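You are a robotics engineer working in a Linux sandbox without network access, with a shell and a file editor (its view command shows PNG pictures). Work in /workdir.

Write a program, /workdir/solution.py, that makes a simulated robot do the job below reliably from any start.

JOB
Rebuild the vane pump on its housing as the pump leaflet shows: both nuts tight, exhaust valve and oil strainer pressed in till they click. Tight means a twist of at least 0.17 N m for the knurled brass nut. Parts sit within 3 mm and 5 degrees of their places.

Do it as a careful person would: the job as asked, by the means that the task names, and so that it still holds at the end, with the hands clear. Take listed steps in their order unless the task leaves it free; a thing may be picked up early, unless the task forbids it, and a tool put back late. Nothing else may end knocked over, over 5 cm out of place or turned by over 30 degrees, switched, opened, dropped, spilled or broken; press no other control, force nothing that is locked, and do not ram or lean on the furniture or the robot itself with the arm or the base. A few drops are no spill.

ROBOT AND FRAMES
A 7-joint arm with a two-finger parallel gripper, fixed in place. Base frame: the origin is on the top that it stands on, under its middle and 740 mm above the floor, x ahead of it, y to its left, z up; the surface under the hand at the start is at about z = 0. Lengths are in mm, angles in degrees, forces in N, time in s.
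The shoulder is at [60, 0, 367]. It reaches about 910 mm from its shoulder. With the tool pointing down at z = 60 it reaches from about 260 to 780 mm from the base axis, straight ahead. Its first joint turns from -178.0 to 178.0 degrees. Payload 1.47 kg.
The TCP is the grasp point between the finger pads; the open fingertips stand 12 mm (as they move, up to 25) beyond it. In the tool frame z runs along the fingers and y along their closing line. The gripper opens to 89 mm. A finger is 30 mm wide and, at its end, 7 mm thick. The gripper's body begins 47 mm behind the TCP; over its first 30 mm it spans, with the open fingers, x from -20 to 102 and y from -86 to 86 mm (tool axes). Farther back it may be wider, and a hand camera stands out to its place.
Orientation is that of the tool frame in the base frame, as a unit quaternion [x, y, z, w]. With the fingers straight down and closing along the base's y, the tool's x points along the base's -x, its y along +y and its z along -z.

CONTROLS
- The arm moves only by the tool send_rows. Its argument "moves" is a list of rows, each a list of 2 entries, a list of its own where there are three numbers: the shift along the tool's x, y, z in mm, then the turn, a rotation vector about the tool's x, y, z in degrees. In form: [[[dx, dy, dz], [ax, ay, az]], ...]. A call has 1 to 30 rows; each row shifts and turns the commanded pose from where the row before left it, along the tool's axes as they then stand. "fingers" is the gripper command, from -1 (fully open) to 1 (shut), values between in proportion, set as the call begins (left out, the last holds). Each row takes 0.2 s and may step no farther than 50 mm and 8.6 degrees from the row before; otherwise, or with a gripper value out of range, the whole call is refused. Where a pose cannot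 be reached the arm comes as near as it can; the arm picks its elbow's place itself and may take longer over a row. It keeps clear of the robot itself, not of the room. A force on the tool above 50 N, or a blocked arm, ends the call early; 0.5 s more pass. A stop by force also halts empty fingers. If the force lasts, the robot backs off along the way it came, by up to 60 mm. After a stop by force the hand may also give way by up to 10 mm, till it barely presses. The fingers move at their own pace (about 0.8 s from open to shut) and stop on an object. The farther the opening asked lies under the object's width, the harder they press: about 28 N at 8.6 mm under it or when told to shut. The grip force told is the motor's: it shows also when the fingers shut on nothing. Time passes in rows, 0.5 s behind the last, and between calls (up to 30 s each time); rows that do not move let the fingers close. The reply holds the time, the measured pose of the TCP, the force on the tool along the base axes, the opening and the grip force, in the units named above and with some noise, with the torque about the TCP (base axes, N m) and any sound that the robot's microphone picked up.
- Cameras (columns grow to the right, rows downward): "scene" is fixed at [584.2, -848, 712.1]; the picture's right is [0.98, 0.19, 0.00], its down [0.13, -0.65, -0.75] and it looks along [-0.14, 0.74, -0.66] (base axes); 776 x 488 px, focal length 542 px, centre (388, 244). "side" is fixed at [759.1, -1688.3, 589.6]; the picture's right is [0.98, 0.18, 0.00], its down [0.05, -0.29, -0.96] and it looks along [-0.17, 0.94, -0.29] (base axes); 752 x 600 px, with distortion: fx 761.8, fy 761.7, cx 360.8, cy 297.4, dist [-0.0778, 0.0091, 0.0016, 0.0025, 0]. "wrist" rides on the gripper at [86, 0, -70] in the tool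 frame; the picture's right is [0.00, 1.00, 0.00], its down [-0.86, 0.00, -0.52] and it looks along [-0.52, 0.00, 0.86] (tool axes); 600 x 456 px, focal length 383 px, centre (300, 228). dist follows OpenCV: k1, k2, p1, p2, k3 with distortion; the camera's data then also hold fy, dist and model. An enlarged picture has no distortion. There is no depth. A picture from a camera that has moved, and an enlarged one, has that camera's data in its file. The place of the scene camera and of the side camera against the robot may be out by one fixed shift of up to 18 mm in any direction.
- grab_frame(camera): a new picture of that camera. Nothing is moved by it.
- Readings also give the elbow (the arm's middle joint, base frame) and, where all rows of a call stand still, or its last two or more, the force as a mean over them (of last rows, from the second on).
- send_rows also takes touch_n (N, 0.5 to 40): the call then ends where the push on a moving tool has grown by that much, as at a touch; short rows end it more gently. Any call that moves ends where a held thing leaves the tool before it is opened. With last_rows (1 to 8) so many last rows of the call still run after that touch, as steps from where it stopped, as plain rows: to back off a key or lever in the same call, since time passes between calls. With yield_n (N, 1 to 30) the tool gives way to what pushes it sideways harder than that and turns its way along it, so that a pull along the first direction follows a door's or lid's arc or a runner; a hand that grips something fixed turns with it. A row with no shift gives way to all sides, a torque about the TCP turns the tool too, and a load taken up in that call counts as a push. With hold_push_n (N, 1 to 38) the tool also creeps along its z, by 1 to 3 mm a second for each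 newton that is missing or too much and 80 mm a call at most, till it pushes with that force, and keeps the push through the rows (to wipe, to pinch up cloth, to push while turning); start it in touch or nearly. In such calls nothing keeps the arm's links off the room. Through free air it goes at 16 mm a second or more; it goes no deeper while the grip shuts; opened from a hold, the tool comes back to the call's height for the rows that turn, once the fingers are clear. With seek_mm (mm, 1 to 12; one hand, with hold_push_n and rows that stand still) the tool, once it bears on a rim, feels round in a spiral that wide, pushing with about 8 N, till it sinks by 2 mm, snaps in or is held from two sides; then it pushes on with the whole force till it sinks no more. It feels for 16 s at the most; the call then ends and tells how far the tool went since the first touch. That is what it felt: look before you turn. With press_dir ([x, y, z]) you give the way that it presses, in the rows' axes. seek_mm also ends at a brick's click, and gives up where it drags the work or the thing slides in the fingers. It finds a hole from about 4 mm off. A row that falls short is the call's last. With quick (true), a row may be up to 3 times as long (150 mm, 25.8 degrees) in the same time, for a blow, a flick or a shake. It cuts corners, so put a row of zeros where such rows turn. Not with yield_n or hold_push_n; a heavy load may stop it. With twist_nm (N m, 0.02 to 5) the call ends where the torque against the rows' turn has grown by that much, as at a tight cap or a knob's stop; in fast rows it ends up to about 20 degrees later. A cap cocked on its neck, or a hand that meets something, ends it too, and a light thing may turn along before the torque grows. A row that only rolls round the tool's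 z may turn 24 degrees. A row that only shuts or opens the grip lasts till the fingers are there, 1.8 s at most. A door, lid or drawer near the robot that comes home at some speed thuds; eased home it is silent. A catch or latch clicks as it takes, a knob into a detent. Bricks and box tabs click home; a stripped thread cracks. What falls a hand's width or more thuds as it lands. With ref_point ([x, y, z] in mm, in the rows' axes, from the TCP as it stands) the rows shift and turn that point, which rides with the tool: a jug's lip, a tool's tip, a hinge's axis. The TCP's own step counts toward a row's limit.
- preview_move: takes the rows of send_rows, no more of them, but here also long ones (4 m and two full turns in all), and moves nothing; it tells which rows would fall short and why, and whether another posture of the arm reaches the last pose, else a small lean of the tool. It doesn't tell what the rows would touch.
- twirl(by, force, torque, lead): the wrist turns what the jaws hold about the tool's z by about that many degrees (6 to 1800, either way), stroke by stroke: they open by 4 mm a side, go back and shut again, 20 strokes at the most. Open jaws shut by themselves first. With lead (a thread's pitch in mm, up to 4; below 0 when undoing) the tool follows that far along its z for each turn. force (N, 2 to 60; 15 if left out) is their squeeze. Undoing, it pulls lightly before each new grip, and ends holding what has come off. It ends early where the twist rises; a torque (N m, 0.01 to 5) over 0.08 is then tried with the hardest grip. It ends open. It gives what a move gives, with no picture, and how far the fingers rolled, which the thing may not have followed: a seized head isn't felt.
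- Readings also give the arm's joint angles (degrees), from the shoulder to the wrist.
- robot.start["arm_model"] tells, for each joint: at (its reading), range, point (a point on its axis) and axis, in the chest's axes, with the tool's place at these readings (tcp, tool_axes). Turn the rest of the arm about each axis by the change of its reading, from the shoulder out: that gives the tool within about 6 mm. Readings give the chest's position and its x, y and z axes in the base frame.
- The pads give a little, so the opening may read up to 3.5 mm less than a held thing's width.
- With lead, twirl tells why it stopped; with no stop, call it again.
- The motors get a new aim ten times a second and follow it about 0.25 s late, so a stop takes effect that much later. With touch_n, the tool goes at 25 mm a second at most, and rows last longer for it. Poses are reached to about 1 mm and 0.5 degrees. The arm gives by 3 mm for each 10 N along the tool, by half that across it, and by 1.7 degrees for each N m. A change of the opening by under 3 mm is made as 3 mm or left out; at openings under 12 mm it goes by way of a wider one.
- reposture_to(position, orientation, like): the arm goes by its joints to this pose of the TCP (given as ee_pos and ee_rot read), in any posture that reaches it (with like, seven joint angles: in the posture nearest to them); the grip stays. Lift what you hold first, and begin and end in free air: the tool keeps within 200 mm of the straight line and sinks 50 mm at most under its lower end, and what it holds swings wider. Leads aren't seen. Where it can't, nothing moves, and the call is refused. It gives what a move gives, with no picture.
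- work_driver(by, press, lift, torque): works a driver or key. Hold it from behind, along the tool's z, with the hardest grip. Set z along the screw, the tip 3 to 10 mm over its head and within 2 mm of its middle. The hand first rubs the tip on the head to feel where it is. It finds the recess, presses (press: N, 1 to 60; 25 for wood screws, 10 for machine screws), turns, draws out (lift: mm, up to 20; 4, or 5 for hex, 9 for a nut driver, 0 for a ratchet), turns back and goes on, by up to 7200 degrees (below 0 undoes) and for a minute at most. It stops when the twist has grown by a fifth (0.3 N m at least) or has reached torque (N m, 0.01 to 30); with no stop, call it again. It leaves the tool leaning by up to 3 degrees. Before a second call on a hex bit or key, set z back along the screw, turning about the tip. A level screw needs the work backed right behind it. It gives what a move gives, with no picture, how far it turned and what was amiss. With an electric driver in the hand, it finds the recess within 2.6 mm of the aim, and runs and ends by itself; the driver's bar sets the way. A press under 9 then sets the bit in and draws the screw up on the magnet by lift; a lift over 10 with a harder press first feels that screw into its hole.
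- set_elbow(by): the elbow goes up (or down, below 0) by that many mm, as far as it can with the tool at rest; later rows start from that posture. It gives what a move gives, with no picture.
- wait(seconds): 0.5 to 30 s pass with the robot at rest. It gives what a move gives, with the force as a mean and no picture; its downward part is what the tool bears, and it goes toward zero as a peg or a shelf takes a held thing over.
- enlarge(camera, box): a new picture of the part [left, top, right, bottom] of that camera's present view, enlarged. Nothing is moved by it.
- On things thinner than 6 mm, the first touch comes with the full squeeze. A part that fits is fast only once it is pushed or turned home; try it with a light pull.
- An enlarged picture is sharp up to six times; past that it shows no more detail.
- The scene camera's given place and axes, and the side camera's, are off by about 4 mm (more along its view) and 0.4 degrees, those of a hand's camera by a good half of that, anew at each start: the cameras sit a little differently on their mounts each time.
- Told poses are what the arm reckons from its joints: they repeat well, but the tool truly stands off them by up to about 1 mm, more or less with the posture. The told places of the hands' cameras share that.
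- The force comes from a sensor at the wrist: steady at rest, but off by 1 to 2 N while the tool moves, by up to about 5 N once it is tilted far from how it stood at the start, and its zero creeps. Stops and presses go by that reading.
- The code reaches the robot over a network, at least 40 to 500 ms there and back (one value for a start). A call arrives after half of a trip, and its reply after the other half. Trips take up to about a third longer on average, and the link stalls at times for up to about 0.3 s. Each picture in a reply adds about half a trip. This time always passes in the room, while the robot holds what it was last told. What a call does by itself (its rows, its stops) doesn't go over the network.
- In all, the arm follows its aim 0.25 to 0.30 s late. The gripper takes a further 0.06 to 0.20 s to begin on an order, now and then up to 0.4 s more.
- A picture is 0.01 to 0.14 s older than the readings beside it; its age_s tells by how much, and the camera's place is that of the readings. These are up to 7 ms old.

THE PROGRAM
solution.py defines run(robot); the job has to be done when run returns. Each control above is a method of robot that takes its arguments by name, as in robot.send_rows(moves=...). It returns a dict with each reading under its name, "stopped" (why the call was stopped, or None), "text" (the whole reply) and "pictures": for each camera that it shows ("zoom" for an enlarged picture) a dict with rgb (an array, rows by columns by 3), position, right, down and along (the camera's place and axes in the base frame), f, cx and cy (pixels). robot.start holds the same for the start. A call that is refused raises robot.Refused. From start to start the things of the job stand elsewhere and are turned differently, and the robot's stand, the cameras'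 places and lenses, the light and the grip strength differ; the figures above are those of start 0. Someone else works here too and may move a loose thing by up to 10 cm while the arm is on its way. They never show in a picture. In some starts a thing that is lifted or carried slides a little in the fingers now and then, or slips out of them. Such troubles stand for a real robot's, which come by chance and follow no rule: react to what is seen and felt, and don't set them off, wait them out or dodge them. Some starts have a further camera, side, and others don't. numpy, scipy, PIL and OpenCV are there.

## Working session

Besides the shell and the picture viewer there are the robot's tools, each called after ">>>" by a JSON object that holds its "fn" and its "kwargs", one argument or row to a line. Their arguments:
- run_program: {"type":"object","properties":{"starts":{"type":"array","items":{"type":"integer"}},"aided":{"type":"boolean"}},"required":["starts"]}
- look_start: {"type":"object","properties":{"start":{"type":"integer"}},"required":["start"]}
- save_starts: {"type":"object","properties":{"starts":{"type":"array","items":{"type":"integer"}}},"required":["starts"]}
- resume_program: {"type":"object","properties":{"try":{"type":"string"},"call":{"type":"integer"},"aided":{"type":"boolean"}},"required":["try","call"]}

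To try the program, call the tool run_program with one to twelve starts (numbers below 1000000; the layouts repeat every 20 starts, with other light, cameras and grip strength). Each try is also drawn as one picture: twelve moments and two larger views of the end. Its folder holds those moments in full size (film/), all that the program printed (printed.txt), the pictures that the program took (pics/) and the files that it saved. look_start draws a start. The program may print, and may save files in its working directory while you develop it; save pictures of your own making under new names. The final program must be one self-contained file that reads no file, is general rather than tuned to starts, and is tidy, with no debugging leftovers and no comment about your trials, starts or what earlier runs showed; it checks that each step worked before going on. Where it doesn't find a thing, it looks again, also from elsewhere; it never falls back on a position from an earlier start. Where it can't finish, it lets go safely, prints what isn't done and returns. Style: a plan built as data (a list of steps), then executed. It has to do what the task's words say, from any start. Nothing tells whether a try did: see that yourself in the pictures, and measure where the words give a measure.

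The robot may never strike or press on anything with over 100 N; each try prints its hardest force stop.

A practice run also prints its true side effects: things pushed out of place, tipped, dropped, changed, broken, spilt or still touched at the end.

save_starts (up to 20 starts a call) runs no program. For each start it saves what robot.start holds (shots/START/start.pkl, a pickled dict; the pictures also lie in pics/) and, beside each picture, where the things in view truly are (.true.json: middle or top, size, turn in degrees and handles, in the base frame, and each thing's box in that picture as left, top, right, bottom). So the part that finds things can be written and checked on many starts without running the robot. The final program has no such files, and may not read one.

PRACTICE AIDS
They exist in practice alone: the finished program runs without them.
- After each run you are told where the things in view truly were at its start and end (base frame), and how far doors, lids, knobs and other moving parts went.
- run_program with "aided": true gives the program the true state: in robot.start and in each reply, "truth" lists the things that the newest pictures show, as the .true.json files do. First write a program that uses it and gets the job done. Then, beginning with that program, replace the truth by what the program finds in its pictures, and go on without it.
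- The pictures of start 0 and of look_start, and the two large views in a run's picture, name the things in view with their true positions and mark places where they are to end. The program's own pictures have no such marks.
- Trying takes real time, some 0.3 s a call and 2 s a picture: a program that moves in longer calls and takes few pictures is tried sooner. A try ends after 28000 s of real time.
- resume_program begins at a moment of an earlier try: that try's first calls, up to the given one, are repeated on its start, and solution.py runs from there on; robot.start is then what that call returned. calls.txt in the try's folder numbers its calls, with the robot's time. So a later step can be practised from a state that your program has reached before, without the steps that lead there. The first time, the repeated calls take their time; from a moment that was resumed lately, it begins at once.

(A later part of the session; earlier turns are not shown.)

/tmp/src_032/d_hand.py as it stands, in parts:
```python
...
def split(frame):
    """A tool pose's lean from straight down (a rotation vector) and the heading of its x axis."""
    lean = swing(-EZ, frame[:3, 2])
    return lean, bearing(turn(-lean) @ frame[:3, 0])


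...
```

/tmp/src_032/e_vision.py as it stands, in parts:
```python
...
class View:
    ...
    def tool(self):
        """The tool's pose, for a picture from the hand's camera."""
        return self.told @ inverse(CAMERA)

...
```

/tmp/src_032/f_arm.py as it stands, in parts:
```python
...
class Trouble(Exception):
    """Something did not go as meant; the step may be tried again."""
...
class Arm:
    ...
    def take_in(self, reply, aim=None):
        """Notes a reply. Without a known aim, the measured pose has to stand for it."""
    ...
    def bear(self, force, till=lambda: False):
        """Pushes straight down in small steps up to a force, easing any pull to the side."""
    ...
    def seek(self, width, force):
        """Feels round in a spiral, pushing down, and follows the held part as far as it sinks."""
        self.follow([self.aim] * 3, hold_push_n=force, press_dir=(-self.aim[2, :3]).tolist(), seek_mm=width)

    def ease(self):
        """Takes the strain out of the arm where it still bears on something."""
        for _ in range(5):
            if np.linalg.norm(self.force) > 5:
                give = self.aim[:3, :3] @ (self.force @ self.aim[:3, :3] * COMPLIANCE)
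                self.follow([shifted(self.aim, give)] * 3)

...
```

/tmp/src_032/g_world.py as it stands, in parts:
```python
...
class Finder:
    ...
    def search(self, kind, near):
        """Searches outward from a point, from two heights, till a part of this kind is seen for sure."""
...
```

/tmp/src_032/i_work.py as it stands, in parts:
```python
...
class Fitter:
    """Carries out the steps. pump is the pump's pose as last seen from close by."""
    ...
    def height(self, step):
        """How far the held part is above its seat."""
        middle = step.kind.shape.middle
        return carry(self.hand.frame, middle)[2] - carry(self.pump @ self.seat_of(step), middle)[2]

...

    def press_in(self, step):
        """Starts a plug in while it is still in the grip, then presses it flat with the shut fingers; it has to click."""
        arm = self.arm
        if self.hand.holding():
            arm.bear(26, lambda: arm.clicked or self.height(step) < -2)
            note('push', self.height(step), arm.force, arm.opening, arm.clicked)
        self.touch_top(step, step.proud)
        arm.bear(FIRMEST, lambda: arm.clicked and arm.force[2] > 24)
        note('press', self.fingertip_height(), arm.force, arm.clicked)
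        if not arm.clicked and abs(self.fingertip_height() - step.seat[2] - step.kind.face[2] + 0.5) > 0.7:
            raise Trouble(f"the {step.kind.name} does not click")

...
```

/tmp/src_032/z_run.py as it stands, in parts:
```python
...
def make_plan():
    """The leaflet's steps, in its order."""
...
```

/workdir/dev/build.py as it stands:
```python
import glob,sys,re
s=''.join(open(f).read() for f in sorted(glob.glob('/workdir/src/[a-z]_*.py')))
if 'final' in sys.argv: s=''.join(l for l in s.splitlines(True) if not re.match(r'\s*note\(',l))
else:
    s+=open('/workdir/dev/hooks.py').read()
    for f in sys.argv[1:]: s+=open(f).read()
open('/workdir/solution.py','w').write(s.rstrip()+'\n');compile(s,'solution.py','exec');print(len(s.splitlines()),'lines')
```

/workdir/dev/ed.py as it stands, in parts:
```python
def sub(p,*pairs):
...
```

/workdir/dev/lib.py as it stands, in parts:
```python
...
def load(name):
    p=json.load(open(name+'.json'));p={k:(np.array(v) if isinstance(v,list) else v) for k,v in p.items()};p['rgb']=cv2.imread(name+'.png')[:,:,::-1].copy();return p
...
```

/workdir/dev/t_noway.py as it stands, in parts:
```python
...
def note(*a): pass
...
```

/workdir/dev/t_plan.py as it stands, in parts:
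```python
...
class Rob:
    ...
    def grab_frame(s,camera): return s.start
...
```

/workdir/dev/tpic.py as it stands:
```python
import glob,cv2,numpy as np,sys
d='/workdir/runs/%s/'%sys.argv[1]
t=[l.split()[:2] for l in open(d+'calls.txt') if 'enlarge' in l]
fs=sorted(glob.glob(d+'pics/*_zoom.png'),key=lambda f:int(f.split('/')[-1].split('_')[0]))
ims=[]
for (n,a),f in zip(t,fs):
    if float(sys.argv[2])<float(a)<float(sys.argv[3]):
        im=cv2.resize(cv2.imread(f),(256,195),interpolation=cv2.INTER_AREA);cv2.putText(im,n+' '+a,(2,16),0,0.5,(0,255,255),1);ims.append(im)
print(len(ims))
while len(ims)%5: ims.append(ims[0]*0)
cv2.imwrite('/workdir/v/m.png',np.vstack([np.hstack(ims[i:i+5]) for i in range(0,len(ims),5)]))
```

View /workdir/v/m.png

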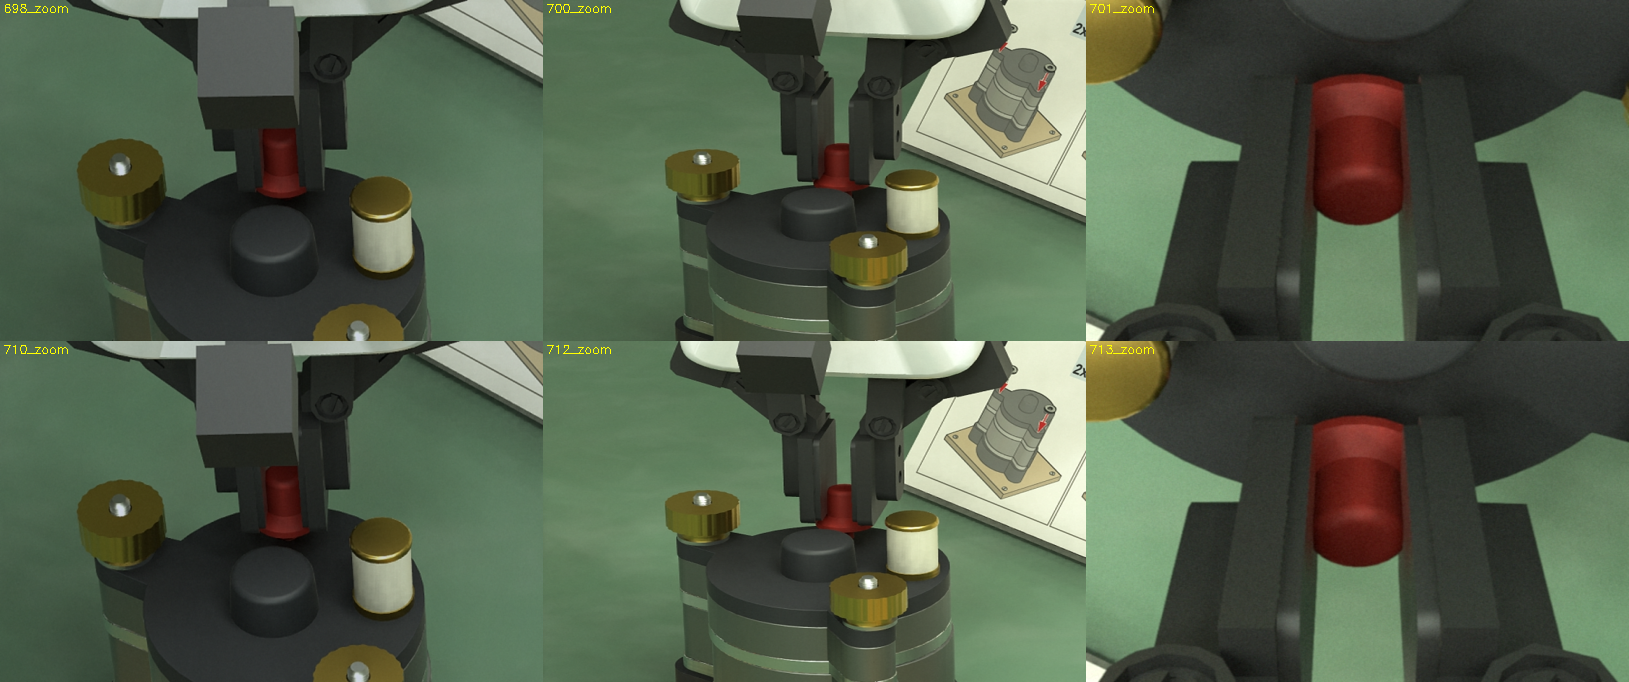

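```bash
cd /workdir
python3 - <<'E'
import glob,re
for d in sorted(glob.glob('/workdir/runs/02[56]_start*')):
    L=open(d+'/log.txt').read().split('=====')
    out=[]
    for s in L:
        if s.startswith((' oil',' exh')):
            o=[];b=[]
            for l in s.splitlines():
                m=re.search(r'\] +(lower|remedy|down|push|bear|>)(.*)',l)
                if not m: continue
                k,r=m.groups();v=[float(x) for x in re.findall(r'-?\d+\.?\d*(?:e-?\d+)?',r)]
                if k=='lower': o=['L%.1f%s'%(v[2]+(4.2 if 'oil' in s[:5] else 4.6),'t' if 'True' in r else '')];b=[]
                if k=='remedy': o.append(r.split()[0][0]+'%.1f'%v[0])
                if k=='bear': b.append('%.1f@%d'%(v[2],v[8]))
                if k=='>' and 'snap' in r: b.append('SNAP')
                if k=='push': o.append('['+' '.join(b)+'] P%.1f'%v[0]);break
            out.append(' '.join(o))
    print(d[-2:],' || '.join(out))
E
```

```text
39 L3.9 [-1.3@3 -1.5@11 -1.6@16 -1.7@20 SNAP -2.6@22] P0.2 || L7.4t w4.7 [-1.6@12 SNAP -5.0@9] P-0.3
42 L3.9 [-1.2@3 -1.4@8 -1.5@13 -1.6@17 -2.0@19 SNAP -2.8@22] P-0.1 || L7.5t w4.5 [-1.1@9 -2.1@13 SNAP -5.2@13] P-0.7
46 L8.0t w4.1 [-1.9@0 -2.6@7 -2.9@14 SNAP -4.1@15] P0.2 || L8.3t w5.4 [-0.4@13 -1.8@17 -2.6@21 SNAP -5.4@14] P-0.0
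47 L4.3 [-1.5@3 -1.6@7 -1.9@13 -2.3@16 -3.4@18 -3.8@19 SNAP -5.0@20] P-2.0 || L6.9t [-0.5@4 -1.2@9 -2.7@11 SNAP -6.3@7] P-0.6
52 L7.9t w4.2 [-1.8@0 -2.5@5 -2.7@11 SNAP -3.9@14] P0.5 || L7.5t w6.3 m6.5 w6.4 s5.4 [-1.5@7 -2.4@13 SNAP -5.1@9] P0.3
53 L7.7t w4.2 [-2.5@0 -2.7@5 -2.9@10 -3.2@15 SNAP -4.5@20] P-0.1 || L8.4t w5.6 [-0.7@8 -1.4@12 -2.6@14 SNAP -6.1@12] P-0.5
57 L4.9 [-2.1@1 -2.2@7 -2.3@11 -2.4@16 -2.6@19 -3.6@20 -3.9@21 -4.4@22 -4.5@22 -4.9@23] P-1.2 || L6.6t [-0.4@5 -1.2@8 -2.3@10 -3.1@13 SNAP -6.4@12] P-0.9
58 
58 L4.5 [-2.0@0 -2.2@6 -2.4@17 -2.4@23 -2.4@23 -2.5@25] P1.1 || L7.5t w4.3 [-1.1@10 SNAP -4.4@8] P-0.1
60 L3.7 [-2.0@0 -2.4@6 -2.7@12 SNAP -4.0@17] P-1.3 || L9.3t w6.0 m6.0 w3.8 [-0.5@15 SNAP -3.7@10] P0.1
61 L7.6t w3.6 [-1.7@0 -2.1@5 -2.4@10 -2.6@14 SNAP -4.5@18] P-0.8 || L8.1t w4.3 [-0.7@10 SNAP -4.0@10] P0.4
63 L4.0 [-0.5@4 -0.6@9 -0.9@16 -1.3@18 -2.4@19 -5.0@17] P-2.2 || L7.7t w4.5 [-0.9@13 SNAP -3.9@13] P0.5
64 L4.3 [-1.6@2 -1.7@8 -1.9@16 -2.0@21 -2.2@21 -3.3@21 -4.4@23 -4.4@24] P-1.0 || L8.7t w5.7 [-0.5@7 -1.7@11 -2.8@16 SNAP -6.1@11] P-0.3
65 L3.7 [-0.9@3 -1.0@8 -1.2@15 -1.6@18 -2.1@19 -3.3@20 -3.7@21 -4.3@22 -4.6@23] P-2.0 || L9.0t w5.6 [-0.4@12 -1.6@15 -2.3@19 -2.9@22 -3.0@23 SNAP -5.9@14] P-0.3
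68 L4.1 [-1.2@2 -1.3@6 SNAP -2.6@12] P0.6 || L8.9t w5.9 [-0.6@9 -2.0@13 -2.7@16 SNAP -6.6@12] P-0.7
69 L5.3 [-2.4@0 -2.6@7 -2.7@12 -2.9@16 -3.6@18 SNAP -5.5@19] P-1.3 || L10.2t w9.1 m6.2 w6.2 s4.4 [-0.4@8 -1.9@11 SNAP -4.3@10] P0.1
70 L4.4 [-2.0@0 -2.8@5 -3.0@10 -3.3@18 -3.8@20 -5.0@20 -5.6@22] P-2.1 || L6.6t [-0.5@4 -1.8@7 -2.7@11 SNAP -6.1@9] P-0.7
74 L7.2t w3.9 [-2.1@0 -2.6@5 -2.6@12 SNAP -4.1@14] P-0.1 || L7.2t w6.0 m6.1 w6.3 s6.8 [-0.6@6 -1.0@11 -1.8@15 -3.0@17 -3.6@21 -3.6@22 SNAP -6.8@15] P-1.1
76 L4.2 [-1.2@3 -1.4@10 -1.5@15 -1.9@19 -2.5@21 -2.9@22 -3.0@23 SNAP -3.5@26] P-0.7 || L8.4t w5.3 [-0.7@9 -2.2@11 -2.9@15 SNAP -5.9@14] P-0.6
77 L7.5t w3.7 [-1.9@2 -2.2@7 -2.3@12 -2.5@16 SNAP -4.9@17] P-1.0 || L7.6t w4.8 [-1.0@13 -1.5@17 -2.3@20 -2.4@21 SNAP -5.7@16] P-0.9
```

```bash
cd /workdir && python3 - <<'E'
exec(open('/workdir/dev/ed.py').read())
sub('i_work.py',('''    def press_in(self, step):
''','''    def start_in(self, step):
        """Pushes a held plug into its port; where it stays up on the rim, feels for the port again."""
        arm = self.arm
        for width in (0, 2.5, 4):
            if width:
                arm.ease()
                arm.seek(width, force=4)
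            arm.bear(26, lambda: arm.clicked or self.height(step) < -2)
            note('push', self.height(step), arm.force, arm.opening, arm.clicked)
            if arm.clicked or self.height(step) < step.proud - 1.5:
                return
        raise Trouble(f"the {step.kind.name} does not enter its port")

    def press_in(self, step):
'''),('''            arm.bear(26, lambda: arm.clicked or self.height(step) < -2)
            note('push', self.height(step), arm.force, arm.opening, arm.clicked)
        self.touch_top''','''            self.start_in(step)
        self.touch_top'''))
E
cat > /tmp/x.py <<'E'
_S['resume']=1
def _run(robot):
    robot.start=_pickle.load(open('/workdir/shots/7/start.pkl','rb'))
    plan=make_plan();f=Fitter(robot,[s.kind for s in plan]);a=f.arm;a.take_in(robot.wait(seconds=.5))
    z0=a.tool[2,3];f.height=lambda step:5.7+a.tool[2,3]-z0
    def tr(tag):
        t=robot.grab_frame(camera='scene')['truth'];t=t['things'] if isinstance(t,dict) else t
        note(tag,a.tool[:3,3],a.force,a.opening,[x for x in t if 'valve' in x['name']])
    try: f.start_in(plan[-1])
    finally: tr('end')
E
python3 dev/build.py /tmp/x.py
```

```text
2566 lines
```

>>> {"fn": "resume_program", "kwargs": {
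  "try": "032_start107",
  "call": 633,
  "aided": true
}}

```text
start 107: the program ran to its end; ended at 1628 s after 14 calls; force stops 0; side effects: vp exhaust is still touched; picture: runs/034_start107/film.png
truly, at the start (base frame, mm): orange shaft seal middle [141.0, -580.0, 23.0], turned -103.0 degrees; tall slotted rotor middle [45.0, -272.0, 13.0], turned 51.0 degrees; tall stator ring middle [240.0, -233.0, 13.0], turned 178.0 degrees; tall brown vane middle [201.0, -578.0, 25.0], turned -13.0 degrees; tall brown vane middle [192.0, -617.0, 25.0], turned -13.0 degrees; short slotted rotor middle [312.0, -110.0, 8.0], turned -83.0 degrees; short stator ring middle [468.0, -103.0, 8.0], turned -105.0 degrees; short green vane middle [321.0, -321.0, 8.0], turned 143.0 degrees; short green vane middle [334.0, -636.0, 8.0], turned 32.0 degrees; flat middle plate middle [320.0, -759.0, 15.0], turned -76.0 degrees; black end cover middle [308.0, -512.0, 11.0], turned 81.0 degrees; small steel washer middle [125.0, -648.0, 21.0], turned -103.0 degrees; small steel washer middle [111.0, -706.0, 21.0], turned -103.0 degrees; knurled brass nut middle [102.0, -364.0, 8.0], turned -121.0 degrees; knurled brass nut middle [84.0, -422.0, 8.0], turned -110.0 degrees; red exhaust valve middle [468.0, -697.0, 8.0], turned -110.0 degrees
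truly, at the end (base frame, mm): tall stator ring middle [204.0, -411.0, 47.0], turned -90.0 degrees; short stator ring middle [204.0, -410.0, 74.0], turned -90.0 degrees; flat middle plate middle [204.0, -410.0, 63.0], turned -90.0 degrees; black end cover middle [204.0, -410.0, 93.0], turned -90.0 degrees; small steel washer middle [186.0, -360.0, 91.0], turned -101.0 degrees; knurled brass nut middle [186.0, -360.0, 99.0], turned -73.0 degrees; knurled brass nut middle [186.0, -460.0, 99.0], turned -82.0 degrees; red exhaust valve middle [225.0, -388.0, 96.0], turned 72.0 degrees; white oil strainer middle [224.0, -430.0, 99.0], turned -50.0 degrees; pump leaflet middle [483.0, -404.0, 133.0], turned -86.0 degrees; pump parts board middle [150.0, -674.0, 12.0], turned -103.0 degrees; plate rest middle [317.0, -760.0, 6.0], turned -77.0 degrees
```

```bash
cd /workdir && cp /tmp/solution_032.py solution.py; cut -c1-300 runs/034_start107/log.txt
```

```text
[2 1595s]     bear [ 0.2 -0.2  0. ] [-0.02 -0.04 -2.5 ] [-0.9  1.2  4.6] 11.5
[3 1597s]     bear [ 0.3 -0.4  0. ] [-0.23  0.21 -5.  ] [-1.3  3.  10.8] 11.5
[4 1598s]     bear [ 0.5 -0.7  0.1] [-0.54  0.77 -7.5 ] [-2.   5.  15.6] 11.5
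[5 1600s]     bear [ 0.5 -0.4  0.1] [-1.03  1.72 -9.79] [-2.3  4.7 20.5] 11.5
[6 1601s]     bear [ 0.7 -0.4  0. ] [ -1.55   2.48 -11.  ] [-0.9  5.4 22.1] 11.5
[7 1603s]     bear [ 0.7 -0.4  0. ] [ -2.01   3.33 -11.86] [-2.   5.3 24.1] 11.5
[7 1603s] push 5.7 [-2.   5.3 24.1] 11.5 False
[10 1622s]   > send_rows the tool went since the first touch: [2.1, 0.5, -1.2]
[11 1624s]     bear [ 0.   0.  -0.4] [ 0.04  0.1  -2.5 ] [-0.3  2.4  7.7] 11.5
[12 1626s]     bear [-0.1 -0.2 -1.7] [ 0.    0.38 -5.  ] [-0.8  3.   9.5] 11.5
[13 1627s]   > send_rows heard: snap
[13 1627s]     bear [-0.4 -0.5 -4. ] [-0.05  0.84 -7.5 ] [-1.3  2.8 10.4] 11.5
[13 1627s] push -0.4 [-1.3  2.8 10.4] 11.5 True
[14 1627s] end [ 227.1 -386.8  121.1] [-1.3  2.8 10.4] 11.5 [{'name': 'red exhaust valve', 'centre': [225.0, -388.0, 96.0], 'size': [20.0, 20.0, 24.0], 'yaw': 72.0, 'tilt': 7, 'foot_top_z': [83.0, 110.0]}]
[14 1627s] real 184 cpu 0 pics 0
```

```bash
cd /workdir; python3 dev/tpic.py 032_start100 110 330
```

```text
15
```

View /workdir/v/m.png

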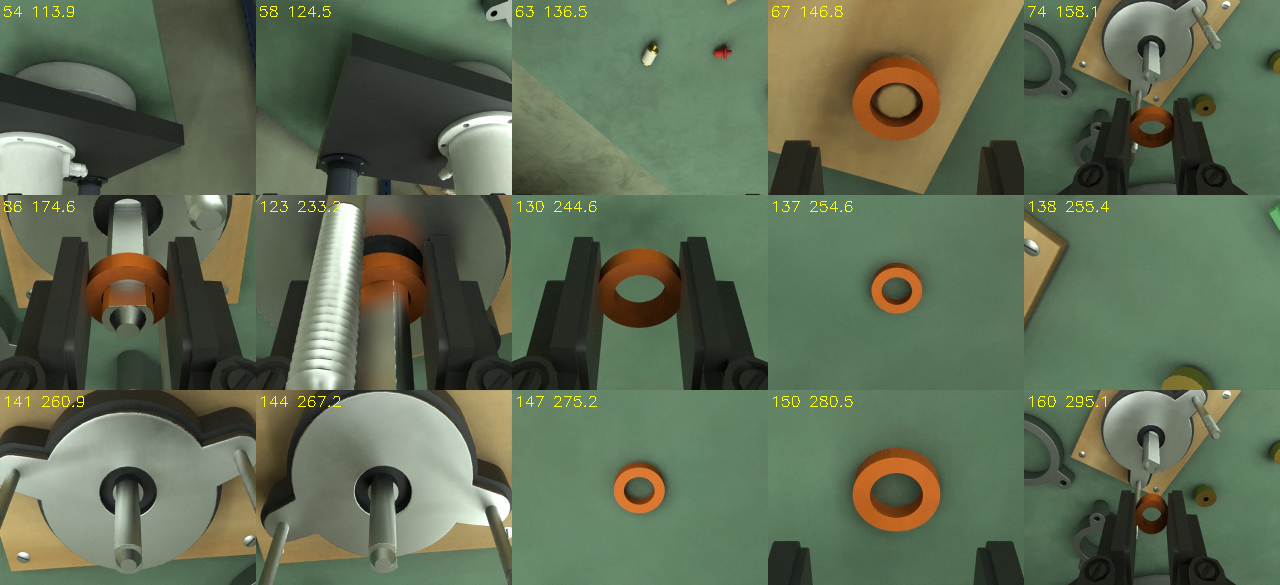

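```bash
cd /workdir && python3 dev/build.py final && python3 dev/lint.py && rm -rf /tmp/src_035 && cp -r src /tmp/src_035 && cp solution.py /tmp/solution_035.py && diff /tmp/solution_032.py solution.py
```

```text
2479 lines
unused top ['run']
undefined []
unused local edges 153 {'eye'}
longest [(134, 1800), (134, 2082), (135, 1917), (137, 2091), (141, 2252)]
[]
2357a2358,2369
>     def start_in(self, step):
>         """Pushes a held plug into its port; where it stays up on the rim, feels for the port again."""
>         arm = self.arm
>         for width in (0, 2.5, 4):
>             if width:
>                 arm.ease()
>                 arm.seek(width, force=4)
>             arm.bear(26, lambda: arm.clicked or self.height(step) < -2)
>             if arm.clicked or self.height(step) < step.proud - 1.5:
>                 return
>         raise Trouble(f"the {step.kind.name} does not enter its port")
> 
2362c2374
<             arm.bear(26, lambda: arm.clicked or self.height(step) < -2)
---
>             self.start_in(step)
```

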